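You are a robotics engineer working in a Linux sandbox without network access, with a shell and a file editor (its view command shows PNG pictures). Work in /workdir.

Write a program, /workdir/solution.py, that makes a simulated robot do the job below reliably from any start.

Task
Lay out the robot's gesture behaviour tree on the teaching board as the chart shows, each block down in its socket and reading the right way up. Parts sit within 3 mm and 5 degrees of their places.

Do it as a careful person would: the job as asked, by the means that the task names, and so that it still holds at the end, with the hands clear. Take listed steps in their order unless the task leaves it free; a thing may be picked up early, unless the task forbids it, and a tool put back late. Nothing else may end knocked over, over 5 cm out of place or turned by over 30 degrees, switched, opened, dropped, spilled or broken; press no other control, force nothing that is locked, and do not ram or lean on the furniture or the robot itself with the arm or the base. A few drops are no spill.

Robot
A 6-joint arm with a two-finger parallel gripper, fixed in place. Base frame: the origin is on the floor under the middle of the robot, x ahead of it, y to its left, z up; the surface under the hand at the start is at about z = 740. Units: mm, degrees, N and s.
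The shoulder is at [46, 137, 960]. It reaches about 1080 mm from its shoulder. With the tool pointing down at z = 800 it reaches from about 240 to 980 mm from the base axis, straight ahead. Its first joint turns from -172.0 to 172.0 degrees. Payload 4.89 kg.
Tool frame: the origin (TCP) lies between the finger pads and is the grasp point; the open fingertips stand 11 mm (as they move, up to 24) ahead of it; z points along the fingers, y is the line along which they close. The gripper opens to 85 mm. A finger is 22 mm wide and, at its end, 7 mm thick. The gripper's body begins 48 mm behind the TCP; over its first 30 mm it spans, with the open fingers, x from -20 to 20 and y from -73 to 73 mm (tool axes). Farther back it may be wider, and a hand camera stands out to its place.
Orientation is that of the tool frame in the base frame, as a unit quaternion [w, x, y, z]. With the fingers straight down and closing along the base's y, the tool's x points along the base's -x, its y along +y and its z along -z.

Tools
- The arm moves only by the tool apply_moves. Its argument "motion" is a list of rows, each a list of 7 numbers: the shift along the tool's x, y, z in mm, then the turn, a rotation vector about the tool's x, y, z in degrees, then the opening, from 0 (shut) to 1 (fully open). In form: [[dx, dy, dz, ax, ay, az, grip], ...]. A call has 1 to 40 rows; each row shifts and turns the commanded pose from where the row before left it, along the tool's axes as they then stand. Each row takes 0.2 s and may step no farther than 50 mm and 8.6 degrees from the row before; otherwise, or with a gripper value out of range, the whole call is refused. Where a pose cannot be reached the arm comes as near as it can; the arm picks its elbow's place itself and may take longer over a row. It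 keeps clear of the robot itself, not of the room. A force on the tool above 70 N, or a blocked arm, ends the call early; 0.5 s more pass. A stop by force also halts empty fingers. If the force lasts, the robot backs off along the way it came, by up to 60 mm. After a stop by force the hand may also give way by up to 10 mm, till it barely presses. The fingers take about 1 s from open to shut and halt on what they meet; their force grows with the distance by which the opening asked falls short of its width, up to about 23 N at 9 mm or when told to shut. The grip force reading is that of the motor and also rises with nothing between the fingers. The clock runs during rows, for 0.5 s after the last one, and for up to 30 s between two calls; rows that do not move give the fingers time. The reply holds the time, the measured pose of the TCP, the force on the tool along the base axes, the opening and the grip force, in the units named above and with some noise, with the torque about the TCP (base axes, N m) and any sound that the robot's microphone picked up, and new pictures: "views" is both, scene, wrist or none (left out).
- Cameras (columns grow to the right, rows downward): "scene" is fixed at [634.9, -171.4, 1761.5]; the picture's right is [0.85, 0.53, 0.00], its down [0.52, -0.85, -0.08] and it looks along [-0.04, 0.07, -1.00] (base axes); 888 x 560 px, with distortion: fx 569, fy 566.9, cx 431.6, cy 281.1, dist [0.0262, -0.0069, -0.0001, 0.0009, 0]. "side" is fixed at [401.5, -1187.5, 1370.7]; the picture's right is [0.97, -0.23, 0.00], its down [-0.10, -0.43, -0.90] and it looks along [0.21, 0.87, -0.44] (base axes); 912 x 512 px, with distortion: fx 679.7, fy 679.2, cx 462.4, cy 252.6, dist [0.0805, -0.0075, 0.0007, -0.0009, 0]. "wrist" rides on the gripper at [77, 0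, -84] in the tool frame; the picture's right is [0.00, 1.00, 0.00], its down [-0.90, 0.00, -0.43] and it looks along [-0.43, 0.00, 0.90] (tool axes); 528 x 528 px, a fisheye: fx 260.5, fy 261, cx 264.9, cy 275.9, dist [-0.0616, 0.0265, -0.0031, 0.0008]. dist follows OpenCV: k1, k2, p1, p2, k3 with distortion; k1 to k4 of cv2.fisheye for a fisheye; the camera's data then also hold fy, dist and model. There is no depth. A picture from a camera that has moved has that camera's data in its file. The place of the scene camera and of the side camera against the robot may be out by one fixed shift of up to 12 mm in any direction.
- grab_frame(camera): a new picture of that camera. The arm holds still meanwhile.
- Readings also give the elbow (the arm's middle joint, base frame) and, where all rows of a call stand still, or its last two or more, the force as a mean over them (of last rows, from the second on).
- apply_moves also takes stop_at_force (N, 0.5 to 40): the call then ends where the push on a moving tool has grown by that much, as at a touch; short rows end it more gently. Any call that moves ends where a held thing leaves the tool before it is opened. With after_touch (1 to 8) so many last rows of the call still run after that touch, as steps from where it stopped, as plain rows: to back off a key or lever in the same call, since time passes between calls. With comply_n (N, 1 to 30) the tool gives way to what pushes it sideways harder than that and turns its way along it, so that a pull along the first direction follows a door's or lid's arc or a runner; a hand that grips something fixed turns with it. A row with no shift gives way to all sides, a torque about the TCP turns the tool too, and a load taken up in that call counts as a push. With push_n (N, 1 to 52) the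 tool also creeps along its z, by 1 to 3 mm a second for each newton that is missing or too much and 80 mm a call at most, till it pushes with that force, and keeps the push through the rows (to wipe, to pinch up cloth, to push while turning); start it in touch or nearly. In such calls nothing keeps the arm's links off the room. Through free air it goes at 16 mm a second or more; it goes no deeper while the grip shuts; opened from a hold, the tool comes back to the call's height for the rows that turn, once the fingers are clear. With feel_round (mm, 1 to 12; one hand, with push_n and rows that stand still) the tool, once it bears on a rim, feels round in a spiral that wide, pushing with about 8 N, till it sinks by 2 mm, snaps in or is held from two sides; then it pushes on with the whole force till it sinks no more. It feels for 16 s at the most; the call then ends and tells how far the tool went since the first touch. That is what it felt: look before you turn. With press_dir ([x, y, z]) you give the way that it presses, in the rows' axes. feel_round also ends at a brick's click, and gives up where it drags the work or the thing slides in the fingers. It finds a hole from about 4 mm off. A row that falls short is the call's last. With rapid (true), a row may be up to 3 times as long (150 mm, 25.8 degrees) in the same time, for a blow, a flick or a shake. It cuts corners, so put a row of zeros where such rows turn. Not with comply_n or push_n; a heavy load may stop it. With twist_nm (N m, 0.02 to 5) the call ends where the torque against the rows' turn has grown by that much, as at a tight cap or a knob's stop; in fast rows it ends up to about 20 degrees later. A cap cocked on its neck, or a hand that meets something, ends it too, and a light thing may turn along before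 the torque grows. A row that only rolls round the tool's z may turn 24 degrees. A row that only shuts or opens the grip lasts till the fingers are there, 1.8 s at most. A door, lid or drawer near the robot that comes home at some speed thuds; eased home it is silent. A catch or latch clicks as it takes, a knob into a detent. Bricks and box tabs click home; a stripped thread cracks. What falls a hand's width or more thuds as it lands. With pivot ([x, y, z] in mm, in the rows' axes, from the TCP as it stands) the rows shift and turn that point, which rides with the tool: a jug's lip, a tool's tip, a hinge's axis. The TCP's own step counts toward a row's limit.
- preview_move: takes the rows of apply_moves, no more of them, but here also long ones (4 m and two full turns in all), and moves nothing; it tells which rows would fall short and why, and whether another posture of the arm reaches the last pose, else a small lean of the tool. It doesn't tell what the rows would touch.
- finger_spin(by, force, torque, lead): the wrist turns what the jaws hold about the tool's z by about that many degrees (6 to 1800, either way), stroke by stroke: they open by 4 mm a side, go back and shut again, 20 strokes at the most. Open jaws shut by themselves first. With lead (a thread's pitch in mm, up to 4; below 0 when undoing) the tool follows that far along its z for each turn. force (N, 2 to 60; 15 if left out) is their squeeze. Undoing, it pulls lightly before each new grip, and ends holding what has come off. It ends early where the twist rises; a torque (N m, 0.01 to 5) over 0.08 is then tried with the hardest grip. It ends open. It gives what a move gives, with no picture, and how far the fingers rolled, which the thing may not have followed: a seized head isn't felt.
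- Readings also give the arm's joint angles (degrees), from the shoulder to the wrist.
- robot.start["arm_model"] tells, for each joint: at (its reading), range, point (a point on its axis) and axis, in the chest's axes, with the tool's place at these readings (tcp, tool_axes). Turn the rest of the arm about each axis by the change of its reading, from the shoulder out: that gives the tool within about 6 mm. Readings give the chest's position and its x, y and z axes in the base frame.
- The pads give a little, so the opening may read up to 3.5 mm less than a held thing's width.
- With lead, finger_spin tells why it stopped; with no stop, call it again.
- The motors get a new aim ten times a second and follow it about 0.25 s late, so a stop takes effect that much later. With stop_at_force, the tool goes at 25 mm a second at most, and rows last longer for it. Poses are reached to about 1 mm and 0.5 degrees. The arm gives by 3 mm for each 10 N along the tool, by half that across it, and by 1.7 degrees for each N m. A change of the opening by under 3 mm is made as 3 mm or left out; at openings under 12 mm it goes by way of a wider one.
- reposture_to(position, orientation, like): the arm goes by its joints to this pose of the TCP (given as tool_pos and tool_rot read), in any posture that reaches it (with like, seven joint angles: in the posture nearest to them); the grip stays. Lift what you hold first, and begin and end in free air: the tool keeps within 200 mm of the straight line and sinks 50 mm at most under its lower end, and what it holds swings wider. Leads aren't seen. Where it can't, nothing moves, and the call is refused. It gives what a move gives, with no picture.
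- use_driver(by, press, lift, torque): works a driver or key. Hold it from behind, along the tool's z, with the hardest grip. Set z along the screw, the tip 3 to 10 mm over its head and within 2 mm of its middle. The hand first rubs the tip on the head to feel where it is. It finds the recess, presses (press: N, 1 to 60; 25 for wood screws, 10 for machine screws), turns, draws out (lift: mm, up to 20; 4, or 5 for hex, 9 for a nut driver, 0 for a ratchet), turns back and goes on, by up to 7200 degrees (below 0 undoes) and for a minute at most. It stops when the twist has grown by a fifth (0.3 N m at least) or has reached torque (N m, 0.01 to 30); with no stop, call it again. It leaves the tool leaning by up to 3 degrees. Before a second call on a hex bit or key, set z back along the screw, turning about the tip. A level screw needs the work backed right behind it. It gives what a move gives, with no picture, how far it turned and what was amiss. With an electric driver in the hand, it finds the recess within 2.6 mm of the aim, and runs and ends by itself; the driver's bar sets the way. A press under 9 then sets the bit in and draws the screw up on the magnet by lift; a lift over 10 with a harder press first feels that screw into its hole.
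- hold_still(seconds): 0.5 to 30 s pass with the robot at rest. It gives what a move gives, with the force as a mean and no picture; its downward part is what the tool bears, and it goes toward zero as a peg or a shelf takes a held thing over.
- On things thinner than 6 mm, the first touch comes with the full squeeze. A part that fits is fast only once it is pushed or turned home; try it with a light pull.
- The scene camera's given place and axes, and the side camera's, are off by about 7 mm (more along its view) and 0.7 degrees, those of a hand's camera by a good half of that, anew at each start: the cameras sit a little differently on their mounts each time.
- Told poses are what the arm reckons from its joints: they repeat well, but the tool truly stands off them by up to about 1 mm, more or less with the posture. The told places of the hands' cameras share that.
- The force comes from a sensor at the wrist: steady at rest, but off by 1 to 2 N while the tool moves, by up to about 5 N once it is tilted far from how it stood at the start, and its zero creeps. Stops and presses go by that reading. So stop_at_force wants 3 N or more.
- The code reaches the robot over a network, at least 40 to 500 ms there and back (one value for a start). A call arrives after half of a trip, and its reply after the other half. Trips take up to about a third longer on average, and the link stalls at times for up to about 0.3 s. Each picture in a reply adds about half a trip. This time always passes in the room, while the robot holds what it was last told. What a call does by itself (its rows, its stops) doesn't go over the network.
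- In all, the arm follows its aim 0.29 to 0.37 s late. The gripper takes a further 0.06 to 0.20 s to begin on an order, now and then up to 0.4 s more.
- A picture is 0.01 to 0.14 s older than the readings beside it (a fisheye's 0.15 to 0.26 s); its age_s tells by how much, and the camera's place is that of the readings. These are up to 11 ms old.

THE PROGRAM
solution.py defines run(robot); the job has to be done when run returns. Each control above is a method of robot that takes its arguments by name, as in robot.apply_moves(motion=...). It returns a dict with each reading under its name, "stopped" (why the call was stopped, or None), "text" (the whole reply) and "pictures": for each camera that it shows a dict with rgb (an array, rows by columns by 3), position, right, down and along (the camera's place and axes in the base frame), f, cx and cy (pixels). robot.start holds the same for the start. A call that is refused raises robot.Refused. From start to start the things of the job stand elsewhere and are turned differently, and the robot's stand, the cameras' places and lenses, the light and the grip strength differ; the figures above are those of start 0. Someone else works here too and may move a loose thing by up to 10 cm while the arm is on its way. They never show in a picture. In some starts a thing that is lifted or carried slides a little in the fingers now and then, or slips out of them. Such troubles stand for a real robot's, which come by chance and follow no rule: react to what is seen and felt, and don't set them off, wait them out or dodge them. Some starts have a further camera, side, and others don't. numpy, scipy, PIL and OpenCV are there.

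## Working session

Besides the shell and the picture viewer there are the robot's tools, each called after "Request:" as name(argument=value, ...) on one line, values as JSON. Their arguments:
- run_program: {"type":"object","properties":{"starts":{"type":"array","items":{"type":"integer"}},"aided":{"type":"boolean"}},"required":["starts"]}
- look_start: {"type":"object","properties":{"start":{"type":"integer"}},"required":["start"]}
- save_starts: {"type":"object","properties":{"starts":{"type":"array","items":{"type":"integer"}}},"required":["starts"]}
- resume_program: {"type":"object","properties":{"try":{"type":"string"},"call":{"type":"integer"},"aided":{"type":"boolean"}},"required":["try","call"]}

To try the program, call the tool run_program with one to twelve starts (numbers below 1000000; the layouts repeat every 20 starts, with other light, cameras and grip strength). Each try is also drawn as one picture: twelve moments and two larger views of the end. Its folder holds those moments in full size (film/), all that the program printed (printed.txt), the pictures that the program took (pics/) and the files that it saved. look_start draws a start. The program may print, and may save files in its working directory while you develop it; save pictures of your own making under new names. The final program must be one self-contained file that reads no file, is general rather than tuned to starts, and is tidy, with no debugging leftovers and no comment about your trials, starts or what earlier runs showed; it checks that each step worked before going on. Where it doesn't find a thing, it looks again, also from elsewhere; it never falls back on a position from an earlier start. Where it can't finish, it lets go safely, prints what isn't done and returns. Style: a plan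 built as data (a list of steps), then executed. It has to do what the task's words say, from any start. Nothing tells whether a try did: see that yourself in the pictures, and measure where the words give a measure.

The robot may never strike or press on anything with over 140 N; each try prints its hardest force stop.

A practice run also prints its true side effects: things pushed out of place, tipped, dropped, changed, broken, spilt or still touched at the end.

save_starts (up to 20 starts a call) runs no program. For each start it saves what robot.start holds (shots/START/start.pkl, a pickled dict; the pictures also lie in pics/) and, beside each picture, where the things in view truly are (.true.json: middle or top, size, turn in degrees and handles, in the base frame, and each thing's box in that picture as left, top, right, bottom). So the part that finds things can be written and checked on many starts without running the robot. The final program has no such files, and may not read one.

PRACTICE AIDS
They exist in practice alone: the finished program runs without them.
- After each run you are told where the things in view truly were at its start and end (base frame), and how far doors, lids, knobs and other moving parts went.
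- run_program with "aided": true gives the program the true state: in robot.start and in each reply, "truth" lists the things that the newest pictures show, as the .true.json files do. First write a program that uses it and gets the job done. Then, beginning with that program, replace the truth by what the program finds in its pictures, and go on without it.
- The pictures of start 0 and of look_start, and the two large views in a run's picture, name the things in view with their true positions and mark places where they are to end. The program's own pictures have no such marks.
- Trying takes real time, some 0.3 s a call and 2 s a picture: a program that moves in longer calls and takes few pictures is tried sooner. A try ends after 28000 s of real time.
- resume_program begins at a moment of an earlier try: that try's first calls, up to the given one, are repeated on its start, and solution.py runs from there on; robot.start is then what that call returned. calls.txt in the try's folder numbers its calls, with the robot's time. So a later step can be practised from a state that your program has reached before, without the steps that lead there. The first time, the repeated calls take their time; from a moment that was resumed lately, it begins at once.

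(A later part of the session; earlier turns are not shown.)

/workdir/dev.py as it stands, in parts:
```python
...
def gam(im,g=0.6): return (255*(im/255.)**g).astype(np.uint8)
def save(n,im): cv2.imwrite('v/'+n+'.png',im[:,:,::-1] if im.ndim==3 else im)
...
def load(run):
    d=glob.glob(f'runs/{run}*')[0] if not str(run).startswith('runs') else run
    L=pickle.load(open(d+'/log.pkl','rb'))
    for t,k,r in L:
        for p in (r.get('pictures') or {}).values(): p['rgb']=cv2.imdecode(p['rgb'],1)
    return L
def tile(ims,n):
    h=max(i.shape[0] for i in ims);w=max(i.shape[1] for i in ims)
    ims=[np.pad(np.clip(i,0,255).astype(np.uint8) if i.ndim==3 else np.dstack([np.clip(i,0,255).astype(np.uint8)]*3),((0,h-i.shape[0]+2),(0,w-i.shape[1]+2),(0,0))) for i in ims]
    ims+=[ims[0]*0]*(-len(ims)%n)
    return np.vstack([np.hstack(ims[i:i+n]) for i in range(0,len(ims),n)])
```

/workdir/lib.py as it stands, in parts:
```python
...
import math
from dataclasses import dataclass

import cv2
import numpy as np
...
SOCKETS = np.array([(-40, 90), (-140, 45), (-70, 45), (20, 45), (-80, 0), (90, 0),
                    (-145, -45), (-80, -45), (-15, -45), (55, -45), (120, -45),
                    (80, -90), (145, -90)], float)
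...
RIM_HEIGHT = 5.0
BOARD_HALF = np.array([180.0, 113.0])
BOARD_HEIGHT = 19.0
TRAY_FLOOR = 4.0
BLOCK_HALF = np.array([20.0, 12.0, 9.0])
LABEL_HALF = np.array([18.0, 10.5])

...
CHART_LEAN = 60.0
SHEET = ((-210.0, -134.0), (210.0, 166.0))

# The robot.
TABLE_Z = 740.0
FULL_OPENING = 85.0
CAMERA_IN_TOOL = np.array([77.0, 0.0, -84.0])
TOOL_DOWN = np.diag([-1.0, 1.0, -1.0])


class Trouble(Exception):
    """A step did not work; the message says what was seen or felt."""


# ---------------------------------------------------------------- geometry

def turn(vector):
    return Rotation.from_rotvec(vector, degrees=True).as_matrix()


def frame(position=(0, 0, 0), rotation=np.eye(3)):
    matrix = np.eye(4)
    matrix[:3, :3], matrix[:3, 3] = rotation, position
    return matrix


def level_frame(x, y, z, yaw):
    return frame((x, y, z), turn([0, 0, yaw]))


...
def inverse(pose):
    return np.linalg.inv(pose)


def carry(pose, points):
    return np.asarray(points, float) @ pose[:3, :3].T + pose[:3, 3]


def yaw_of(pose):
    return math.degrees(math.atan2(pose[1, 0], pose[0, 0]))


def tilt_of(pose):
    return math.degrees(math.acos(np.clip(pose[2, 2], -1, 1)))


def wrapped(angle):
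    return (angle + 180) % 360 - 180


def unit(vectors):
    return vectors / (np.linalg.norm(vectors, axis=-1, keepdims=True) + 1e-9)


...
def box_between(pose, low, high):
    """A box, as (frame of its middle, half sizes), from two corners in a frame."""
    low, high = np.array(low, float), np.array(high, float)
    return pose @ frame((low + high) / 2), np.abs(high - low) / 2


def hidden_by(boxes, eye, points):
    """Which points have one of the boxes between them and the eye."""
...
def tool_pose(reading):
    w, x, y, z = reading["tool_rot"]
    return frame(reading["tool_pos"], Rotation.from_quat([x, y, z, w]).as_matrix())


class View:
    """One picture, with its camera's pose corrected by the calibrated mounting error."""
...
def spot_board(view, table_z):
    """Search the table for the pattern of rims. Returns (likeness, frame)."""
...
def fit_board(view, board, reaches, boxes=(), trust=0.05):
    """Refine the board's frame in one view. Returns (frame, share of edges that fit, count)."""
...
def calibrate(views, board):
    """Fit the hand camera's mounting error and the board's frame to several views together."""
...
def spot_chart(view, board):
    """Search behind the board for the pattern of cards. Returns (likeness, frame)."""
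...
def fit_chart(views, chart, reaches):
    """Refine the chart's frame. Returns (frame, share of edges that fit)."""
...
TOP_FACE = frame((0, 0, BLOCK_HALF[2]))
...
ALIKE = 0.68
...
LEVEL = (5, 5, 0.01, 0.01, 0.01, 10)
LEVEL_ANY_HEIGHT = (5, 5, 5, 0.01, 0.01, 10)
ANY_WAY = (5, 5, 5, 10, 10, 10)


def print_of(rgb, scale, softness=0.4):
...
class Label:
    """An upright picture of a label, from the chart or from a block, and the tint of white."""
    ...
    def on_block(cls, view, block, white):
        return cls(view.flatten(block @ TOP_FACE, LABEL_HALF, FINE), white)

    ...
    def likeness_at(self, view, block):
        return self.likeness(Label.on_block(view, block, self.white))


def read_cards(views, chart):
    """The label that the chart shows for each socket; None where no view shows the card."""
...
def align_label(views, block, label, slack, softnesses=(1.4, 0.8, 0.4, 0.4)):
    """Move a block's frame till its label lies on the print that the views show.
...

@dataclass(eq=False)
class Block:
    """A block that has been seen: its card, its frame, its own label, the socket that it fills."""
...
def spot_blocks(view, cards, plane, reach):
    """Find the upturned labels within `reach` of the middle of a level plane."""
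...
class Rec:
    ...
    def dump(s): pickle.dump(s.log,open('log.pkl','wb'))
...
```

```bash
cd /workdir && cat > src/60_arm.py <<'E'
# ---------------------------------------------------------------- the arm

def tool_at(position, heading=0.0, pitch=0.0):
    """The hand pointing down. At heading 0 its camera looks ahead; pitch swings the fingers ahead."""
    return frame(position, turn([0, 0, heading]) @ turn([0, -pitch, 0]) @ TOOL_DOWN)


def heading_of(tool):
    return yaw_of(tool @ frame(rotation=TOOL_DOWN))


def raised(pose, height):
    return frame((0, 0, height)) @ pose


def at_height(pose, z):
    return raised(pose, z - pose[2, 3])


class Arm:
    """Moves in the base frame, reckoned from the measured pose of the hand."""

    def __init__(self, robot):
        self.robot = robot
        self.reading = robot.start
        self.opening = FULL_OPENING
        self.mount = np.zeros(6)

    @property
    def pose(self):
        return tool_pose(self.reading)

    def still(self, count):
        return [[0.0] * 6 + [self.opening / FULL_OPENING]] * count

    def rows_through(self, poses, stride):
        """Straight lines with a pause at each corner. The wrist never turns through its back."""
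        rows, here = [], self.pose
        for pose in poses:
            shift = pose[:3, 3] - here[:3, 3]
            twist = Rotation.from_matrix(here[:3, :3].T @ pose[:3, :3]).as_rotvec(degrees=True)
            if abs(heading_of(pose) - heading_of(here)) > 180:
                twist *= 1 - 360 / np.linalg.norm(twist)
            length = max(np.linalg.norm(shift) / stride, np.linalg.norm(twist) / 8)
            count = math.ceil(length)
            for i in range(count):
                axes = here[:3, :3] @ turn(twist * i / count)
                rows.append([*map(float, shift @ axes / count), *map(float, twist / count),
                             self.opening / FULL_OPENING])
            rows += self.still(int(length > 0.2))
            here = pose
        return rows

    def apply(self, rows, views="none", **options):
        """Run the rows. Returns why the arm was stopped, or None."""
        for first in range(0, len(rows), 40):
            try:
                self.reading = self.robot.apply_moves(
                    motion=rows[first:first + 40], views=views if first + 40 >= len(rows) else "none", **options)
            except self.robot.Refused as refusal:
                raise Trouble(f"a move was refused: {refusal}") from refusal
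            if self.reading["stopped"]:
                break
        return self.reading["stopped"]

    def move(self, *poses, stride=40.0, views="none"):
        """Go through the poses in free air and come to rest."""
        stopped = self.apply(self.rows_through(poses, stride) + self.still(1), views)
        if stopped:
            raise Trouble(stopped)
        if np.linalg.norm(self.pose[:3, 3] - poses[-1][:3, 3]) > 8:
            raise Trouble("the arm did not reach its goal")

    def look(self, *poses):
        """Go through the poses and take a picture with the hand camera."""
        self.move(*poses, views="wrist")
        return View(self.reading, mount=self.mount)

    def feel(self, pose, stride=5.0):
        """Go slowly toward a pose, up to a light touch. Returns how far short the hand stayed."""
        self.apply(self.rows_through([pose], stride) + self.still(1), stop_at_force=TOUCH_FORCE)
        return float(np.linalg.norm(self.pose[:3, 3] - pose[:3, 3]))

    def set_opening(self, opening):
        self.opening = opening
        self.apply(self.still(2))


E
cat > src/70_job.py <<'E'
# ---------------------------------------------------------------- the job

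def seat(index):
    """The frame, on the board, of a block that is down in a socket."""
    return frame((*SOCKETS[index], BLOCK_HALF[2] - RIM_HEIGHT))


def gap_between(a, b):
    return float(np.linalg.norm(a[:2, 3] - b[:2, 3]))


def underside(block):
    return carry(block, BLOCK_CORNERS)[:, 2].min()


def grasp_on(block, axis, heading, pitch=0.0):
    """The hand's pose with the fingertips just past the middle of a block."""
    tips_ahead = 24 - 13 * (2 * BLOCK_HALF[axis] / FULL_OPENING) ** 1.6
    return tool_at(block[:3, 3], heading, pitch) @ frame((0, 0, 1 - tips_ahead))


def squared_in_fingers(tool, block, axis):
    """A block's frame in the tool's, once the fingers have shut on it along one of its axes."""
    grip = inverse(tool) @ block
    squaring = np.cross(grip[:3, axis], [0, np.sign(grip[1, axis]), 0])
    return frame(grip[:3, 3] * (1, 0, 1), turn(np.degrees(squaring)) @ grip[:3, :3])


@dataclass
class Hold:
    """A block in the fingers: its frame in the tool's and the width that is gripped."""
    block: Block
    grip: np.ndarray
    width: float


class Job:
    """What is known of the table, and the steps that the plan is made of."""

    def __init__(self, robot):
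        self.arm = Arm(robot)
        self.first_views = [View(robot.start, camera) for camera in ("wrist", "scene")]
        self.board = self.chart = self.hold = self.last_seen = None
        self.cards, self.blocks, self.balked_axes = [], [], []

    # ------------------------------------------------------------ getting about

    @property
    def table(self):
        return self.board[2, 3] - BOARD_HEIGHT

    def over_board(self, u, v, height, heading=0.0, pitch=0.0):
        return tool_at(carry(self.board, (u, v, height)), yaw_of(self.board) + 90 + heading, pitch)

    def near_chart(self, tool):
        if self.chart is None:
            return False
        x, y, z = carry(inverse(self.chart) @ tool, HAND_CORNERS).T
        return ((np.abs(x) < SHEET_SIDE + 20) & (y < SHEET_TOP + 20) & (z < 10)).any()

    def route(self, goal):
        """The way to a pose: up, across and down, all of it clear of the chart."""
        here = self.arm.pose
        while self.near_chart(goal):
            goal = raised(goal, 5)
        z = max(here[2, 3], goal[2, 3])
        ends = [np.append(pose[:2, 3], heading_of(pose)) for pose in (here, goal)]
        while any(self.near_chart(tool_at((x, y, z), heading)) for x, y, heading in np.linspace(*ends, 20)):
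            z += 5
        return at_height(here, z), at_height(goal, z), goal

    def look_from(self, pose):
        return self.arm.look(*self.route(pose))

    # ------------------------------------------------------------ board and chart

    def find_board(self):
        """Spot the board, and make sure of it from straight above."""
        lookouts = (self.look_from(tool_at(spot)) for spot in LOOKOUTS)
        views = itertools.chain([self.first_views], ([view] for view in lookouts))
        self.first_views, known = [], self.board
        for group in filter(None, views):
            likeness, board = max((spot_board(view, TABLE_Z) for view in group), key=lambda hit: hit[0])
            if likeness < 0.33:
                continue
            view = self.look_from(tool_at(carry(board, (0, 30, 170))))
            board, share, _ = fit_board(view, spot_board(view, TABLE_Z)[1], (4, 3, 2))
            if share > 0.5:
                self.board = board
                for block in self.blocks:
                    if block.socket is not None:
                        block.pose = board @ inverse(known) @ block.pose
                return
        raise Trouble("the board is nowhere to be seen")

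    def calibrate_camera(self):
        views = [self.look_from(self.over_board(*stance)) for stance in CALIBRATION_STANCES]
        mount, board, share = calibrate(views, self.board)
        if share < 0.75:
            self.find_board()
            raise Trouble("the pictures of the board do not agree")
        self.arm.mount, self.board = mount, board

    def read_chart(self):
        """Find the chart and read the card for each socket; like cards become one."""
        for u in (0, -90, 90):
            views = [self.arm.look(self.over_board(u, 90, 200, 0, 54))]
            chart, share = fit_chart(views, spot_chart(views[0], self.board)[1], (7, 5, 3, 2))
            if share > 0.75:
                break
        else:
            raise Trouble("the chart is nowhere to be seen")
        for x, y in READING_SPOTS:
            stance = tool_at(carry(chart, (x, y, 190)), yaw_of(chart) + 90, 35)
            views.append(self.arm.look(stance @ frame(-CAMERA_IN_TOOL)))
            chart, share = fit_chart(views, chart, (4, 3, 2))
            cards = read_cards(views, chart)
            if len(views) > 3 and all(cards):
                break
        self.arm.move(self.over_board(0, 30, 170))
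        if share < 0.75 or not all(cards):
            raise Trouble("the chart could not be read")
        self.chart = chart
        self.cards = [next(first for first in cards if first.likeness(card) > ALIKE) for card in cards]

    # ------------------------------------------------------------ finding blocks

    def note_blocks(self, view, cards, middle, reach):
        """Bring the list of blocks up to date from a picture. Returns those that it shows."""
        shown = []
        for seen in spot_blocks(view, cards, middle, reach):
            same = [block for block in self.blocks if block.card is seen.card
                    and gap_between(block.pose, seen.pose) < (16 if block.socket is None else 7)]
            block = min(same, key=lambda block: gap_between(block.pose, seen.pose), default=seen)
            if block is seen:
                self.blocks.append(block)
            elif block.socket is None:
                block.pose = seen.pose
            shown.append(block)
        return shown

    def unaccounted(self, cards):
        return [card for card in cards
                if sum(block.card is card for block in self.blocks) < self.cards.count(card)]

    def search(self, cards):
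        """Look round till all blocks with these cards are known, first where one went astray."""
        spots = list(SEARCH_SPOTS)
        if self.last_seen is not None:
            spots[:0] = carry(inverse(self.board), self.last_seen)[:2] + SEARCH_OFFSETS
        for u, v in spots:
            if not self.unaccounted(cards):
                break
            view = self.look_from(self.over_board(u, v + 60, 110))
            middle = at_height(self.board @ frame((u, v, 0)), self.table + 26)
            self.note_blocks(view, list(dict.fromkeys(self.cards)), middle, 170)
        self.last_seen = None

    def take_stock(self):
        self.search(self.cards)
        if self.unaccounted(self.cards):
            raise Trouble("not all blocks have been found")

    def forget(self, block):
        self.blocks.remove(block)
        self.last_seen = block.pose[:3, 3]

    def examine(self, block):
        """Measure a block in two close pictures, and note the socket if it fills one."""
        def above():
            return at_height(grasp_on(block.pose, *self.choose_grasp(block)), self.table + TRAVEL_HEIGHT)

        views = [self.look_from(above() @ frame((-68, 0, 0)))]
        if block not in self.note_blocks(views[0], [block.card], at_height(block.pose, self.table + 28), 110):
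            self.forget(block)
            raise Trouble("the block is no longer where it was")
        views.append(self.look_from(above()))
        pose = triangulate_label(views, block.pose, block.card)
        if min(block.card.likeness_at(view, pose) for view in views) < 0.55:
            self.forget(block)
            raise Trouble("the two pictures of the block do not agree")
        block.pose, block.face = pose, Label.on_block(views[0], pose, block.card.white)
        block.socket = next((i for i, card in enumerate(self.cards)
                             if card is block.card and self.is_seated(pose, i)), None)

    def is_seated(self, pose, index):
        off = inverse(self.board @ seat(index)) @ pose
        return (np.linalg.norm(off[:2, 3]) < 2.5 and abs(off[2, 3]) < 1.6
                and abs(yaw_of(off)) < 4 and tilt_of(off) < 4)

    # ------------------------------------------------------------ handling blocks

    def choose_grasp(self, block):
        """The axis to shut along and the hand's heading: by the ends and upright if there is room."""
        obstacles = [(other.pose, BLOCK_HALF) for other in self.blocks if other is not block]
        obstacles.append(box_between(self.board, (*-BOARD_HALF, -BOARD_HEIGHT), (*BOARD_HALF, -RIM_HEIGHT)))
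        options = []
        for axis, side in itertools.product(range(3), (90, -90)):
            x, y, slope = block.pose[:3, axis]
            heading = wrapped(math.degrees(math.atan2(y, x)) + side)
            if abs(heading) > WRIST_RANGE or abs(slope) > 0.75:
                continue
            tips = [(along, finger * (BLOCK_HALF[axis] + out), 0) for along, out, finger
                    in itertools.product((-12, 0, 12), (2, 10, 18), (-1, 1))]
            tips = carry(tool_at(block.pose[:3, 3], heading), tips)
            cramped = hidden_by(obstacles, block.pose[:3, 3] + (0, 0, 5000), tips).mean()
            cost = 0.3 * axis + 0.1 * (side < 0) + 3 * abs(slope) + 6 * cramped + self.balked_axes.count(axis)
            options.append((cost, axis, heading))
        return min(options)[1:]

    def pick(self, block, axis, heading, pitch=0.0):
        """Take a block and lift it clear of the others."""
        width, grasp = 2 * BLOCK_HALF[axis], grasp_on(block.pose, axis, heading, pitch)
        self.arm.opening = width + 16
        self.arm.move(*self.route(at_height(grasp, max(self.table + TRAVEL_HEIGHT, grasp[2, 3] + 35))))
        if self.arm.feel(grasp) > 5:
            self.balked_axes.append(axis)
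            raise Trouble("a finger met something on the way down")
        self.arm.set_opening(0)
        self.hold = Hold(block, squared_in_fingers(self.arm.pose, block.pose, axis), width)
        if not self.still_holding():
            self.balked_axes.append(axis)
            raise Trouble(f"the fingers shut to {self.arm.reading['width']:.0f} mm, not {width:.0f}")
        self.balked_axes = []
        self.arm.move(self.carrying(self.arm.pose), stride=20)

    def still_holding(self):
        return self.hold is not None and abs(self.arm.reading["width"] - self.hold.width) < 3.5

    def carrying(self, tool):
        """A pose of the hand, brought to the height at which the held block clears the others."""
        return raised(tool, self.table + CARRY_HEIGHT - underside(tool @ self.hold.grip))

    def release(self):
        """Open the fingers a little and draw them up."""
        if self.hold:
            self.hold.block.pose = self.arm.pose @ self.hold.grip
        if self.arm.opening == 0:
            self.arm.set_opening(min(FULL_OPENING, self.arm.reading["width"] + 12))
        self.hold = None
        z = max(self.table + TRAVEL_HEIGHT, self.arm.pose[2, 3])
        self.arm.move(at_height(self.arm.pose, z), stride=25)

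    def park(self):
        """Set the held block down on the free table, as nearly upright as the wrist allows."""
        spots = [self.board @ frame((u, -BOARD_HALF[1] - 75, 0)) for u in (0, -70, 70, -140, 140)]
        others = [block.pose for block in self.blocks if block is not self.hold.block]
        spot = max(spots, key=lambda spot: min([90] + [gap_between(spot, pose) for pose in others]))
        heading = wrapped(yaw_of(self.board) - yaw_of(tool_at((0, 0, 0)) @ self.hold.grip))
        tool = self.carrying(tool_at(spot[:3, 3], np.clip(heading, -100, 100)))
        self.arm.move(*self.route(tool))
        self.arm.feel(raised(tool, -CARRY_HEIGHT - 4), stride=3)
        self.release()

    def aim(self, index):
        """Hover over a socket; measure it and the held block. Returns the pose that seats the block."""
        hold = self.hold
        view = self.look_from(self.carrying(self.board @ seat(index) @ inverse(hold.grip)))
        if not self.still_holding():
            raise Trouble("the block has slipped out")
        hold.block.pose = align_label([view], view.tool @ hold.grip, hold.block.face, IN_FINGERS)
        if hold.block.face.likeness_at(view, hold.block.pose) < ALIKE:
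            raise Trouble("the block has shifted in the fingers")
        hold.grip = inverse(view.tool) @ hold.block.pose
        boxes = [(block.pose, BLOCK_HALF + 1) for block in self.blocks]
        board, share, _ = fit_board(view, self.board, (3, 2), boxes, trust=0.5)
        if share < 0.6:
            self.find_board()
            raise Trouble("the board was not where it had been")
        return board @ seat(index) @ inverse(hold.grip)

    def fits_socket(self):
        """Whether the held block can go into a socket with the hand upright and facing the chart."""
        tool = self.board @ inverse(self.hold.grip)
        facing = wrapped(heading_of(tool) - yaw_of(self.board) - 90)
        return tilt_of(tool) > 172 and abs(facing) < 20 and self.hold.grip[2, 3] > 16.5

    def insert(self, index):
        """Lower the held block into a socket and let go once it is felt to be down."""
        for _ in range(3):
            place = self.aim(index)
            if not self.fits_socket():
                break
            self.arm.move(raised(place, RIM_HEIGHT + 5), stride=15)
            self.arm.move(raised(place, RIM_HEIGHT + 4))
            self.arm.feel(raised(place, -1), stride=3)
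            if self.still_holding() and self.arm.pose[2, 3] > place[2, 3] + 2.5:
                self.arm.apply(self.arm.still(3), push_n=8, feel_round=3)
            if not self.still_holding():
                raise Trouble("the block has slipped out")
            if self.arm.pose[2, 3] < place[2, 3] + 2.5:
                return self.release()
        raise Trouble("the block does not go down into the socket")

    def free_hand(self):
        """After trouble: set down whatever is held and get the fingers clear."""
        try:
            if self.hold and self.arm.reading["width"] > 10:
                self.arm.move(self.carrying(self.arm.pose), stride=20)
                self.park()
        except Trouble as trouble:
            print(f"setting the block down: {trouble}")
        if self.hold and self.arm.reading["width"] <= 10:
            self.hold.block.pose = self.arm.pose @ self.hold.grip
            self.forget(self.hold.block)
        if self.board is not None:
            self.release()

    # ------------------------------------------------------------ sockets

    def is_filled(self, index):
        return any(block.socket == index for block in self.blocks)

    def fill(self, index):
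        """Bring the right block into a socket, unless it is there."""
        if self.is_filled(index):
            return
        card, socket = self.cards[index], self.board @ seat(index)
        self.search([card])
        loose = [block for block in self.blocks if block.card is card and block.socket is None]
        if not loose:
            raise Trouble("no block with this label is to be seen")
        block = min(loose, key=lambda block: gap_between(block.pose, socket))
        self.examine(block)
        if block.socket is None:
            self.pick(block, *self.choose_grasp(block))
            if not self.fits_socket():
                raise Trouble("the block has to be set down and gripped anew")
            self.insert(index)
            self.examine(block)
        if not self.is_filled(index):
            raise Trouble("the block is not down in this socket")

    def inspect(self):
        """Look the board over; a socket whose block is not seen in place counts as unfilled."""
        doubtful = [block for block in self.blocks if block.socket is not None]
        for u, v in INSPECTION_SPOTS:
            if not doubtful:
                break
            view = self.look_from(self.over_board(u, v + 60, 110))
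            for block in list(doubtful):
                pose = align_label([view], block.pose, block.face, LEVEL)
                if block.face.likeness_at(view, pose) > ALIKE and self.is_seated(pose, block.socket):
                    doubtful.remove(block)
        for block in doubtful:
            block.socket = None

    def withdraw(self):
        self.arm.opening = FULL_OPENING
        self.arm.move(*self.route(self.over_board(0, -100, 220)))


E
cat > src/80_plan.py <<'E'
# ---------------------------------------------------------------- the plan

@dataclass
class Step:
    name: str
    action: Callable
    arguments: tuple = ()
    tries: int = 2
    vital: bool = False


PREPARE = [Step("find the board", Job.find_board, vital=True),
           Step("calibrate the camera", Job.calibrate_camera, tries=3, vital=True),
           Step("read the chart", Job.read_chart, tries=3, vital=True),
           Step("find the blocks", Job.take_stock, tries=1)]
FILL = [Step(f"fill socket {i + 1}", Job.fill, (i,), tries=8) for i in range(len(SOCKETS))]
INSPECT = [Step("look the board over", Job.inspect)]

# A second and third round of filling do nothing unless a socket was found wanting.
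PLAN = PREPARE + FILL + INSPECT + FILL + INSPECT + FILL + [Step("withdraw the hand", Job.withdraw)]


def carry_out(job, step):
    """Try a step till it works or its tries are used up. Returns whether it worked."""
    for _ in range(step.tries):
        try:
            step.action(job, *step.arguments)
            return True
        except Trouble as trouble:
            print(f"{step.name}: {trouble}")
        try:
            job.free_hand()
        except Trouble as trouble:
            print(f"clearing the hand: {trouble}")
    return False


def run(robot):
    job = Job(robot)
    for step in PLAN:
        if not carry_out(job, step) and step.vital:
            print(f"Not done: could not {step.name}, so no block has been laid.")
            return
    unfilled = [i + 1 for i in range(len(SOCKETS)) if not job.is_filled(i)]
    print(f"Not done: sockets {unfilled} lack their blocks." if unfilled else "All blocks are in their sockets.")
E
python - <<'E'
s=open('src/10_head.py').read()
s=s.replace('from dataclasses import dataclass\n','from dataclasses import dataclass\nfrom typing import Callable\n')
s=s.replace('''LABEL_HALF =''','''BLOCK_CORNERS = BLOCK_HALF * list(itertools.product((-1, 1), repeat=3))
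LABEL_HALF =''')
s=s.replace('TRAY_FLOOR = 4.0\n','')
s=s.replace('SHEET = ((-210.0, -134.0), (210.0, 166.0))\n','SHEET_SIDE, SHEET_TOP = 210.0, 166.0\n')
s=s.replace('''TOOL_DOWN = np.diag([-1.0, 1.0, -1.0])
''','''TOOL_DOWN = np.diag([-1.0, 1.0, -1.0])
HAND_CORNERS = [(x, side * y, z) for side in (-1, 1) for x, y, z in (
    (-12, 0, 32), (12, 0, 32), (-12, 45, 20), (12, 45, 20), (-20, 73, -30), (20, 73, -30), (105, 25, -60))]
WRIST_RANGE = 115.0
TOUCH_FORCE = 5.0

# Heights above the table: of the empty hand, and of the underside of a carried block.
TRAVEL_HEIGHT = 85.0
CARRY_HEIGHT = 44.0

# Where to look from. Lookouts are in the base frame, reading spots in the chart's,
# the rest in the board's; a stance is a position, then heading and pitch.
LOOKOUTS = [(620, y, 1000) for y in (-100, 150, -350)]
CALIBRATION_STANCES = [(0, 30, 170), (-60, 0, 100, 70), (-70, 60, 60), (70, 30, 60),
                       (60, 0, 100, -70), (0, 30, 130, 0, 25)]
READING_SPOTS = [(-110, 20), (0, 50), (110, -10), (-60, 70), (60, 40), (-160, 50)]
SEARCH_SPOTS = [(-300, 0), (300, 0), (300, 70), (-300, 70), (0, 0), (-200, -70), (200, -70),
                (0, -190), (-300, -170), (300, -170), (-430, 30), (430, 30), (0, 70)]
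SEARCH_OFFSETS = np.array([(0, 0), (-60, -50), (60, -50), (0, 60)])
INSPECTION_SPOTS = [(-70, 20), (70, -30), (0, 60), (-70, -60)]
''')
open('src/10_head.py','w').write(s)
s=open('src/45_label.py').read()
s=s.replace('ANY_WAY = (5, 5, 5, 10, 10, 10)\n','ANY_WAY = (5, 5, 5, 10, 10, 10)\nIN_FINGERS = (0.3, 0.7, 4, 0.7, 0.3, 0.5)\n')
s=s.replace('''@dataclass(eq=False)
class Block''','''def triangulate_label(views, block, label):
    """A block's frame from two views, given how the first one shows it."""
    ray = unit(views[0].eye - (block @ TOP_FACE)[:3, 3])
    block = max((frame(ray * rise) @ block for rise in range(-16, 27, 2)),
                key=lambda pose: label.likeness_at(views[1], pose))
    block = align_label(views, block, label, ANY_WAY)
    if tilt_of(block) > 4:
        return block
    level = level_frame(*(block @ TOP_FACE)[:3, 3], yaw_of(block)) @ inverse(TOP_FACE)
    return align_label(views, level, label, LEVEL_ANY_HEIGHT, (0.4, 0.4))


@dataclass(eq=False)
class Block''')
open('src/45_label.py','w').write(s)
E
cat > src/devwrap.py <<'E'


# ======== development only
import pickle, time
NAMES=['sequence','run condition','lights','selector','sequence','sequence','nose-up condition','clockwise','anticlockwise','side condition','repeat','clockwise','forward']
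def things(r):
    T=r.get('truth') or []
    return T['things'] if isinstance(T,dict) else T
class Rec:
    def __init__(s,robot):
        s.r=robot; s.start=robot.start; s.Refused=robot.Refused; s.log=[('start',{},s.pack(robot.start))]
    def pack(s,r):
        r=dict(r)
        if r.get('pictures'):
            r['pictures']={k:{**v,'rgb':cv2.imencode('.png',np.asarray(v['rgb']))[1]} for k,v in r['pictures'].items()}
        return r
    def __getattr__(s,n):
        f=getattr(s.r,n)
        def g(**kw):
            r=f(**kw); s.log.append(('/'.join(STACK),kw,s.pack(r))); return r
        return g
STACK=[]; NOTES=[]; JOB=[]; HOOKS={}
def note(*a): NOTES.append('%d %s | '%(len(JOB[0].arm.robot.log),'/'.join(STACK))+' '.join(str(np.round(x,2)) if isinstance(x,(float,np.ndarray,np.floating)) else str(x) for x in a))
def true_of(job,pose):
    T=[t for t in things(job.arm.reading) if t['name'].endswith('block')]
    return min(T,key=lambda t:np.linalg.norm(t['centre']-pose[:3,3])) if T else None
def wrap(name):
    f=getattr(Job,name)
    def g(self,*a):
        STACK.append(name+(str(a[0]) if a and isinstance(a[0],int) else ''))
        try:
            if 'pre_'+name in HOOKS: HOOKS['pre_'+name](self,*a)
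            g0=self.hold.grip.copy() if self.hold else None
            r=f(self,*a)
            if name=='examine':
                b=a[0]; t=true_of(self,b.pose)
                if t: note('err',b.pose[:3,3]-t['centre'],'yaw',wrapped(yaw_of(b.pose)-t['yaw']),'tilt',tilt_of(b.pose),t['tilt'],b.socket, '' if b.socket is None else (inverse(self.board@seat(b.socket))@b.pose)[:3,3])
            if name=='aim':
                d=inverse(g0)@self.hold.grip; note('grip',d[:3,3],Rotation.from_matrix(d[:3,:3]).as_rotvec(degrees=True),'brd',(r@self.hold.grip-self.board@seat(a[0]))[:3,3]); self.place=r
            if name=='calibrate_camera': note(self.arm.mount,self.board[:3,3],yaw_of(self.board))
            if name=='read_chart': note([self.cards.index(c) for c in self.cards],(inverse(self.board)@self.chart)[:3,3])
            return r
        except Trouble as e:
            note('TROUBLE',e); raise
        finally: STACK.pop()
    setattr(Job,name,g)
    for st in PLAN:
        if st.action is f: st.action=g
for n in 'find_board calibrate_camera read_chart search examine pick release park aim insert free_hand fill inspect withdraw turn_over find_stray'.split():
    if hasattr(Job,n): wrap(n)
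HOOKS['pre_release']=lambda j: any('insert' in s for s in STACK) and note('down',(j.arm.pose-j.place)[:3,3],j.arm.reading['contact_force'],str(j.arm.reading['stopped'])[:60])
_init=Job.__init__
def _i(self,robot): _init(self,robot); JOB.append(self)
Job.__init__=_i
_run=run
def run(robot):
    robot=Rec(robot); t0=time.process_time()
    try:
        _run(robot)
        j=JOB[0]
        if j.board is not None and things(robot.start):
            r=robot.apply_moves(motion=j.arm.still(1),views='both'); bad=[]
            for i,n in enumerate(NAMES):
                g=j.board@seat(i)
                t=min([t for t in things(r) if t['name']==n+' block'],key=lambda t:np.linalg.norm(t['centre']-g[:3,3]),default=None)
                if not t or np.linalg.norm((t['centre']-g[:3,3])[:2])>2.5 or abs(t['centre'][2]-763)>.6 or t['tilt']>2 or abs(wrapped(t['yaw']-yaw_of(g)))>4: bad.append((i,t and (t['centre'],t['tilt'],t['yaw'])))
            print('TRUTH','ok' if not bad else bad,'cpu %.0f'%(time.process_time()-t0))
    finally:
        j=JOB[0]
        pickle.dump(robot.log,open('log.pkl','wb')); open('txt.txt','w').write('\n'.join(NOTES)+'\n')
        pickle.dump((j.arm.mount,j.board,j.chart,[(c.rgb,c.white) for c in j.cards]),open('job.pkl','wb'))
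E
cat > mk.sh <<'E'
#!/bin/bash
cd /workdir
cat src/[1-8][05]_*.py > final.py
cat final.py src/devwrap.py > lib.py
if [ "$1" = final ]; then cp final.py solution.py; else cat lib.py $1 > solution.py </dev/null; fi
python -c "import solution"
E
chmod +x mk.sh; ./mk.sh; wc -l final.py
```

```text
1024 final.py
```

Request:
run_program(starts=[5,14], aided=true)

```text
start 5: the program ran to its end; ended at 476 s after 204 calls; force stops 0; side effects: none; picture: runs/005_start5/film.png
truly, at the start (base frame, mm): teaching board middle [587.0, -147.0, 749.0], turned -88.0 degrees; sequence block middle [513.0, 100.0, 753.0], turned -89.0 degrees; run condition block middle [568.0, 100.0, 753.0], turned -88.0 degrees; lights block middle [623.0, 100.0, 753.0], turned -87.0 degrees; selector block middle [513.0, -492.0, 753.0], turned -87.0 degrees; sequence block middle [623.0, 172.0, 753.0], turned -95.0 degrees; sequence block middle [678.0, 100.0, 753.0], turned -90.0 degrees; nose-up condition block middle [568.0, -492.0, 753.0], turned -89.0 degrees; clockwise block middle [623.0, -492.0, 753.0], turned -94.0 degrees; anticlockwise block middle [568.0, -420.0, 753.0], turned -89.0 degrees; side condition block middle [513.0, -420.0, 753.0], turned -92.0 degrees; repeat block middle [568.0, 172.0, 753.0], turned -94.0 degrees; clockwise block middle [678.0, 172.0, 753.0], turned -86.0 degrees; forward block middle [623.0, -420.0, 753.0], turned -93.0 degrees; node tray middle [595.0, 136.0, 746.0], turned -90.0 degrees; white jack plug middle [482.0, 261.0, 746.0], turned -90.0 degrees
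truly, at the end (base frame, mm): teaching board middle [587.0, -147.0, 749.0], turned -88.0 degrees; sequence block middle [584.0, -67.0, 763.0], turned -88.0 degrees; run condition block middle [626.0, -6.0, 763.0], turned -88.0 degrees; lights block middle [630.0, -76.0, 763.0], turned -88.0 degrees; selector block middle [633.0, -165.0, 763.0], turned -88.0 degrees; sequence block middle [590.0, -237.0, 763.0], turned -88.0 degrees; sequence block middle [675.0, -104.0, 763.0], turned -88.0 degrees; nose-up condition block middle [537.0, -3.0, 763.0], turned -88.0 degrees; clockwise block middle [500.0, -230.0, 763.0], turned -88.0 degrees; anticlockwise block middle [541.0, -133.0, 763.0], turned -88.0 degrees; side condition block middle [544.0, -203.0, 763.0], turned -87.0 degrees; repeat block middle [546.0, -268.0, 763.0], turned -88.0 degrees; clockwise block middle [539.0, -68.0, 763.0], turned -88.0 degrees; forward block middle [502.0, -295.0, 763.0], turned -88.0 degrees; node tray middle [595.0, 136.0, 746.0], turned -90.0 degrees; tree chart middle [860.0, -127.0, 873.0], turned -94.0 degrees
All blocks are in their sockets.
TRUTH ok cpu 24

start 14: the program ran to its end; ended at 963 s after 451 calls; force stops 0; side effects: none; picture: runs/005_start14/film.png
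truly, at the start (base frame, mm): teaching board middle [595.0, -167.0, 749.0], turned -87.0 degrees; sequence block middle [551.0, 102.0, 753.0], turned -91.0 degrees; run condition block middle [606.0, 101.0, 753.0], turned -90.0 degrees; lights block middle [661.0, 99.0, 753.0], turned -88.0 degrees; selector block middle [563.0, -492.0, 753.0], turned -87.0 degrees; sequence block middle [663.0, 171.0, 753.0], turned -97.0 degrees; sequence block middle [716.0, 98.0, 753.0], turned -91.0 degrees; nose-up condition block middle [618.0, -492.0, 753.0], turned -89.0 degrees; clockwise block middle [673.0, -492.0, 753.0], turned -93.0 degrees; anticlockwise block middle [618.0, -420.0, 753.0], turned -89.0 degrees; side condition block middle [563.0, -420.0, 753.0], turned -92.0 degrees; repeat block middle [608.0, 173.0, 753.0], turned -95.0 degrees; clockwise block middle [718.0, 170.0, 753.0], turned -87.0 degrees; forward block middle [673.0, -420.0, 753.0], turned -93.0 degrees
truly, at the end (base frame, mm): teaching board middle [592.0, -166.0, 749.0], turned -87.0 degrees; sequence block middle [589.0, -87.0, 763.0], turned -87.0 degrees; run condition block middle [631.0, -25.0, 763.0], turned -87.0 degrees; lights block middle [634.0, -95.0, 763.0], turned -87.0 degrees; selector block middle [638.0, -185.0, 763.0], turned -87.0 degrees; sequence block middle [596.0, -256.0, 763.0], turned -87.0 degrees; sequence block middle [680.0, -123.0, 763.0], turned -87.0 degrees; nose-up condition block middle [541.0, -23.0, 763.0], turned -88.0 degrees; clockwise block middle [506.0, -250.0, 763.0], turned -88.0 degrees; anticlockwise block middle [546.0, -153.0, 763.0], turned -88.0 degrees; side condition block middle [550.0, -223.0, 763.0], turned -87.0 degrees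; repeat block middle [553.0, -288.0, 763.0], turned -88.0 degrees; clockwise block middle [543.0, -88.0, 763.0], turned -88.0 degrees; forward block middle [509.0, -315.0, 763.0], turned -87.0 degrees; block tray middle [645.0, -456.0, 746.0], turned -90.0 degrees; stop block middle [728.0, -420.0, 753.0], turned -94.0 degrees
fill socket 6: the block is not down in this socket
fill socket 6: the block is not down in this socket
fill socket 6: the block is not down in this socket
fill socket 6: the block is not down in this socket
fill socket 6: the board was not where it had been
fill socket 6: the block has shifted in the fingers
fill socket 6: the block has shifted in the fingers
fill socket 6: the block has shifted in the fingers
fill socket 6: the block has shifted in the fingers
fill socket 6: the block has shifted in the fingers
fill socket 6: the block has shifted in the fingers
fill socket 6: the block has shifted in the fingers
fill socket 6: the block has shifted in the fingers
fill socket 6: the block has shifted in the fingers
fill socket 6: the block has shifted in the fingers
fill socket 6: the block has shifted in the fingers
fill socket 6: the block has shifted in the fingers
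fill socket 6: the block has shifted in the fingers
All blocks are in their sockets.
TRUTH ok cpu 36
```

```bash
cd /workdir && head -24 runs/005_start5/txt.txt | cut -c1-190; echo; grep -n "fill5" runs/005_start14/txt.txt | grep -v "^.*[0-9] fill5 |" | head -50 | cut -c1-200
```

```text
8 calibrate_camera | [-1.69 -1.02 -6.63  0.12  0.19  0.07] [ 586.53 -146.83  758.49] -87.77
14 read_chart | [0, 1, 2, 3, 0, 0, 6, 7, 8, 9, 10, 7, 12] [-11.77 243.58 102.  ]
19 fill0/examine | err [-0.67  0.13 -1.11] yaw 0.59 tilt 0.0 0 None 
24 fill0/insert0/aim0 | grip [-0.68  0.25  0.27] [0.84 0.07 0.5 ] brd [ 0.24  0.26 -0.42]
27 fill0/insert0/release | down [0.14 0.16 1.29] [0.3, 0.6, 0.4] stopped in row 6: the force on the tool changed by as much a
31 fill0/examine | err [-0.32  0.36  0.  ] yaw 0.1 tilt 0.0 0 0 [ 0.27 -0.24  0.52]
33 fill1/examine | err [-0.59 -0.06 -0.43] yaw -0.0 tilt 0.0 0 None 
38 fill1/insert1/aim1 | grip [ 0.17  0.4  -0.13] [-0.52  0.07  0.13] brd [ 0.16 -0.03 -0.25]
41 fill1/insert1/release | down [-0.31 -0.74  0.21] [0.5, 0.7, 3.9] None
45 fill1/examine | err [ 0.04  0.29 -0.82] yaw 0.46 tilt 0.0 0 1 [ 0.52 -0.04 -0.3 ]
47 fill2/examine | err [-0.58  0.17 -0.15] yaw 0.11 tilt 0.0 0 None 
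52 fill2/insert2/aim2 | grip [-0.21 -0.08  0.15] [-0.27 -0.14  0.23] brd [0.07 0.2  0.01]
55 fill2/insert2/release | down [ 0.03 -0.31  0.6 ] [-1.3, 0.9, 3.3] None
59 fill2/examine | err [-0.93  0.47  0.21] yaw 0.36 tilt 0.0 0 2 [0.41 0.27 0.72]
61 fill3/examine | err [-0.4   0.03 -0.39] yaw 0.24 tilt 0.0 0 None 
66 fill3/insert3/aim3 | grip [-0.18  0.46 -0.49] [-0.33 -0.27  0.07] brd [ 0.08  0.16 -0.43]
69 fill3/insert3/release | down [ 0.21 -0.33 -0.04] [0.1, 0.5, 4.0] None
73 fill3/examine | err [-0.63 -0.41 -0.5 ] yaw 0.21 tilt 0.0 0 3 [0.35 0.08 0.01]
75 fill4/examine | err [-0.48 -0.   -0.28] yaw -0.22 tilt 0.0 0 None 
80 fill4/insert4/aim4 | grip [-0.21  0.45 -0.57] [0.06 0.06 0.05] brd [ 0.12  0.06 -0.03]
83 fill4/insert4/release | down [ 0.01  0.03 -0.2 ] [0.2, 0.0, 0.9] stopped in row 6: the force on the tool changed by as much a
87 fill4/examine | err [-0.25  0.23 -1.56] yaw 0.51 tilt 0.0 0 4 [-0.1   0.33 -1.04]
89 fill5/examine | err [-0.5   0.05 -1.51] yaw 0.16 tilt 0.0 0 None 
94 fill5/insert5/aim5 | grip [-0.21  0.8   0.36] [-0.46 -0.12 -0.4 ] brd [-0.01  0.33 -0.14]

23:89 fill5/examine | err [-1.63  0.96 -0.15] yaw 0.81 tilt 6.33 0 None 
24:94 fill5/insert5/aim5 | grip [-0.33  0.2   0.2 ] [ 5.93 -0.04  0.45] brd [-1.82 -1.13 -0.37]
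25:98 fill5/insert5/release | down [-1.88 -0.72  1.44] [0.3, -0.3, 1.2] stopped in row 3: it sank and bears again, or is held from t
26:102 fill5/examine | err [ 0.57  0.73 -1.73] yaw 0.3 tilt 0.0 0 None 
28:105 fill5/examine | err [ 0.24  1.02 -0.96] yaw 0.28 tilt 0.0 0 None 
29:110 fill5/insert5/aim5 | grip [-0.54 -0.56  0.46] [ 0.1   0.04 -0.01] brd [-2.5  -1.47 -0.06]
30:113 fill5/insert5/release | down [-0.14  0.15  0.19] [-0.6, 0.3, 3.4] None
31:117 fill5/examine | err [ 0.17  0.8  -0.6 ] yaw 0.36 tilt 0.0 0 None 
33:120 fill5/examine | err [ 0.21  0.83 -1.17] yaw -0.04 tilt 0.0 0 None 
34:125 fill5/insert5/aim5 | grip [-0.37  0.24  0.32] [ 0.06 -0.07  0.15] brd [-2.4  -1.73 -0.2 ]
35:128 fill5/insert5/release | down [ 0.2   0.31 -0.02] [0.0, -0.8, 2.7] None
36:132 fill5/examine | err [-0.25  0.5  -0.62] yaw 0.37 tilt 0.0 0 None 
38:135 fill5/examine | err [-0.22  0.42 -0.42] yaw -0.22 tilt 0.0 0 None 
39:140 fill5/insert5/aim5 | grip [-0.4  -0.16  0.33] [ 0.78  0.01 -0.03] brd [-2.41 -1.57  0.01]
40:144 fill5/insert5/release | down [-0.74  2.65  0.62] [0.2, -0.4, 1.3] stopped in row 3: it sank and bears again, or is held from t
41:148 fill5/examine | err [-1.35  0.71 -0.49] yaw 0.03 tilt 4.33 0 None 
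43:151 fill5/examine | err [-0.65  0.67 -0.45] yaw -0.13 tilt 0.0 0 None 
44:158 fill5/insert5/aim5 | TROUBLE the board was not where it had been
45:158 fill5/insert5 | TROUBLE the board was not where it had been
47:166 fill5/examine | err [-0.53 -0.21  0.11] yaw -0.2 tilt 0.0 0 None 
48:171 fill5/insert5/aim5 | TROUBLE the block has shifted in the fingers
49:171 fill5/insert5 | TROUBLE the block has shifted in the fingers
51:179 fill5/examine | err [-0.12  0.4  -0.44] yaw 0.52 tilt 0.0 0 None 
52:184 fill5/insert5/aim5 | TROUBLE the block has shifted in the fingers
53:184 fill5/insert5 | TROUBLE the block has shifted in the fingers
55:192 fill5/examine | err [-0.61  0.48 -0.14] yaw 0.04 tilt 0.0 0 None 
56:197 fill5/insert5/aim5 | TROUBLE the block has shifted in the fingers
57:197 fill5/insert5 | TROUBLE the block has shifted in the fingers
87:306 fill5/examine | err [-0.51  0.85 -0.31] yaw -0.03 tilt 0.0 0 None 
88:311 fill5/insert5/aim5 | TROUBLE the block has shifted in the fingers
89:311 fill5/insert5 | TROUBLE the block has shifted in the fingers
91:319 fill5/examine | err [-0.1   0.99 -0.33] yaw 1.18 tilt 0.0 0 None 
92:324 fill5/insert5/aim5 | TROUBLE the block has shifted in the fingers
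93:324 fill5/insert5 | TROUBLE the block has shifted in the fingers
95:332 fill5/examine | err [-0.36  0.09 -1.16] yaw 0.72 tilt 0.0 0 None 
96:337 fill5/insert5/aim5 | TROUBLE the block has shifted in the fingers
97:337 fill5/insert5 | TROUBLE the block has shifted in the fingers
99:345 fill5/examine | err [-0.06  0.31 -0.64] yaw -0.24 tilt 0.0 0 None 
100:350 fill5/insert5/aim5 | TROUBLE the block has shifted in the fingers
101:350 fill5/insert5 | TROUBLE the block has shifted in the fingers
103:358 fill5/examine | err [-0.51  0.17 -0.68] yaw 0.06 tilt 0.0 0 None 
104:363 fill5/insert5/aim5 | TROUBLE the block has shifted in the fingers
105:363 fill5/insert5 | TROUBLE the block has shifted in the fingers
107:371 fill5/examine | err [-0.91  0.45  0.34] yaw -0.1 tilt 0.0 0 None 
108:376 fill5/insert5/aim5 | TROUBLE the block has shifted in the fingers
109:376 fill5/insert5 | TROUBLE the block has shifted in the fingers
111:384 fill5/examine | err [-0.02  0.18 -0.35] yaw 0.93 tilt 0.0 0 None 
112:389 fill5/insert5/aim5 | TROUBLE the block has shifted in the fingers
113:389 fill5/insert5 | TROUBLE the block has shifted in the fingers
115:397 fill5/examine | err [-0.2   0.3  -0.81] yaw 0.31 tilt 0.0 0 None 
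```

```bash
cd /workdir && sed -n 15,24p runs/005_start14/txt.txt | cut -c1-190; cat > t13.py <<'E'
from lib import *
from dev import load,tile,save,gam
L=load('runs/005_start14')
for i in range(80,100):
    t,k,r=L[i]
    print(i,t,r['tool_pos'],r['contact_force'],r['width'],[(x['centre'],x['yaw']) for x in things(r) if 'board' in x['name']],str(r['stopped'])[:150])
ims=[L[i][2]['pictures']['wrist']['rgb'] for i in (87,88,93,170,183,196)]
save('a',tile([gam(i,.7) for i in ims],3))
E
python t13.py
```

```text
60 fill3/examine | err [-0.22  0.6  -0.07] yaw 0.14 tilt 0.0 0 None 
65 fill3/insert3/aim3 | grip [-0.41  0.1  -0.51] [-0.48  0.01  0.02] brd [-0.4  -0.69 -0.32]
68 fill3/insert3/release | down [-0.67  0.27  0.77] [0.0, -0.3, 0.7] stopped in row 6: the force on the tool changed by as much a
72 fill3/examine | err [-0.26 -0.03 -0.37] yaw -0.04 tilt 0.0 0 3 [ 0.72 -1.22  0.45]
74 fill4/examine | err [-0.86  0.63 -0.19] yaw 0.84 tilt 4.41 0 None 
79 fill4/insert4/aim4 | grip [-0.45 -0.05  0.08] [ 1.85 -0.02  0.47] brd [-0.53 -0.83  0.04]
83 fill4/insert4/release | down [-1.88 -0.54  0.98] [-1.1, -0.4, 1.1] stopped in row 3: it sank and bears again, or is held from t
87 fill4/examine | err [-0.42 -0.08 -0.44] yaw -0.05 tilt 0.0 0 4 [ 1.43 -1.58  0.39]
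89 fill5/examine | err [-1.63  0.96 -0.15] yaw 0.81 tilt 6.33 0 None 
94 fill5/insert5/aim5 | grip [-0.33  0.2   0.2 ] [ 5.93 -0.04  0.45] brd [-1.82 -1.13 -0.37]
80 fill4/insert4 [590.7, -88.4, 790.8] [-0.9, -0.4, 0.9] 40.0 [([595.0, -168.0, 749.0], -87.0)] None
81 fill4/insert4 [590.1, -87.8, 785.0] [-1.0, -0.2, -0.3] 40.0 [([595.0, -168.0, 749.0], -87.0)] stopped in row 5: the force on the tool changed by as much as was asked; the commanded pose now lies on the row's line, as far along as the tool got
82 fill4/insert4 [588.5, -88.4, 783.0] [-1.1, -0.4, 1.1] 40.0 [([594.0, -168.0, 749.0], -87.0)] stopped in row 3: it sank and bears again, or is held from two sides; the commanded pose is now the measured one
83 fill4/insert4/release [588.6, -88.4, 783.0] [-0.1, -0.1, 0.2] 51.6 [([594.0, -168.0, 749.0], -87.0)] None
84 fill4/insert4/release [589.0, -88.8, 824.6] [-0.2, -0.3, -0.6] 51.6 [([594.0, -168.0, 749.0], -87.0)] None
85 fill4/examine [656.4, -83.3, 824.2] [-0.9, -0.6, -0.2] 51.6 [([594.0, -168.0, 749.0], -87.0)] None
86 fill4/examine [590.0, -88.5, 824.2] [0.0, -0.5, -0.1] 51.6 [([594.0, -168.0, 749.0], -87.0)] None
87 fill5/examine [730.4, 163.2, 823.9] [-0.3, -0.6, -0.5] 51.6 [([594.0, -168.0, 749.0], -87.0)] None
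88 fill5/examine [662.8, 171.7, 824.0] [-0.3, -0.2, 0.6] 51.6 [([594.0, -168.0, 749.0], -87.0)] None
89 fill5/pick [661.0, 171.4, 824.2] [0.6, -0.5, 0.0] 55.7 [([594.0, -168.0, 749.0], -87.0)] None
90 fill5/pick [661.0, 172.7, 772.7] [-0.3, -0.5, 0.8] 55.7 [([594.0, -168.0, 749.0], -87.0)] None
91 fill5/pick [661.0, 172.7, 772.9] [-0.5, -0.3, 0.5] 40.0 [([594.0, -168.0, 749.0], -87.0)] None
92 fill5/pick [661.1, 173.2, 813.9] [-0.2, -0.4, -0.5] 40.0 [([594.0, -168.0, 749.0], -87.0)] None
93 fill5/insert5/aim5 [597.3, -256.5, 812.5] [-0.2, 0.2, 0.5] 40.0 [([594.0, -168.0, 749.0], -87.0)] None
94 fill5/insert5 [596.4, -257.4, 791.7] [-0.5, -0.3, 0.0] 40.0 [([594.0, -168.0, 749.0], -87.0)] None
95 fill5/insert5 [597.2, -258.0, 790.8] [0.1, 0.2, 0.2] 40.0 [([594.0, -168.0, 749.0], -87.0)] None
96 fill5/insert5 [596.9, -258.3, 786.3] [-0.6, -0.4, 0.7] 40.0 [([594.0, -168.0, 749.0], -87.0)] stopped in row 4: the force on the tool changed by as much as was asked; the commanded pose now lies on the row's line, as far along as the tool got
97 fill5/insert5 [594.9, -258.6, 783.1] [0.3, -0.3, 1.2] 40.0 [([593.0, -169.0, 749.0], -87.0)] stopped in row 3: it sank and bears again, or is held from two sides; the commanded pose is now the measured one
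98 fill5/insert5/release [595.0, -258.6, 783.1] [0.3, -0.4, 0.7] 51.6 [([593.0, -169.0, 749.0], -87.0)] None
99 fill5/insert5/release [595.3, -258.5, 824.0] [0.0, -0.6, -0.3] 51.6 [([593.0, -169.0, 749.0], -87.0)] None
```

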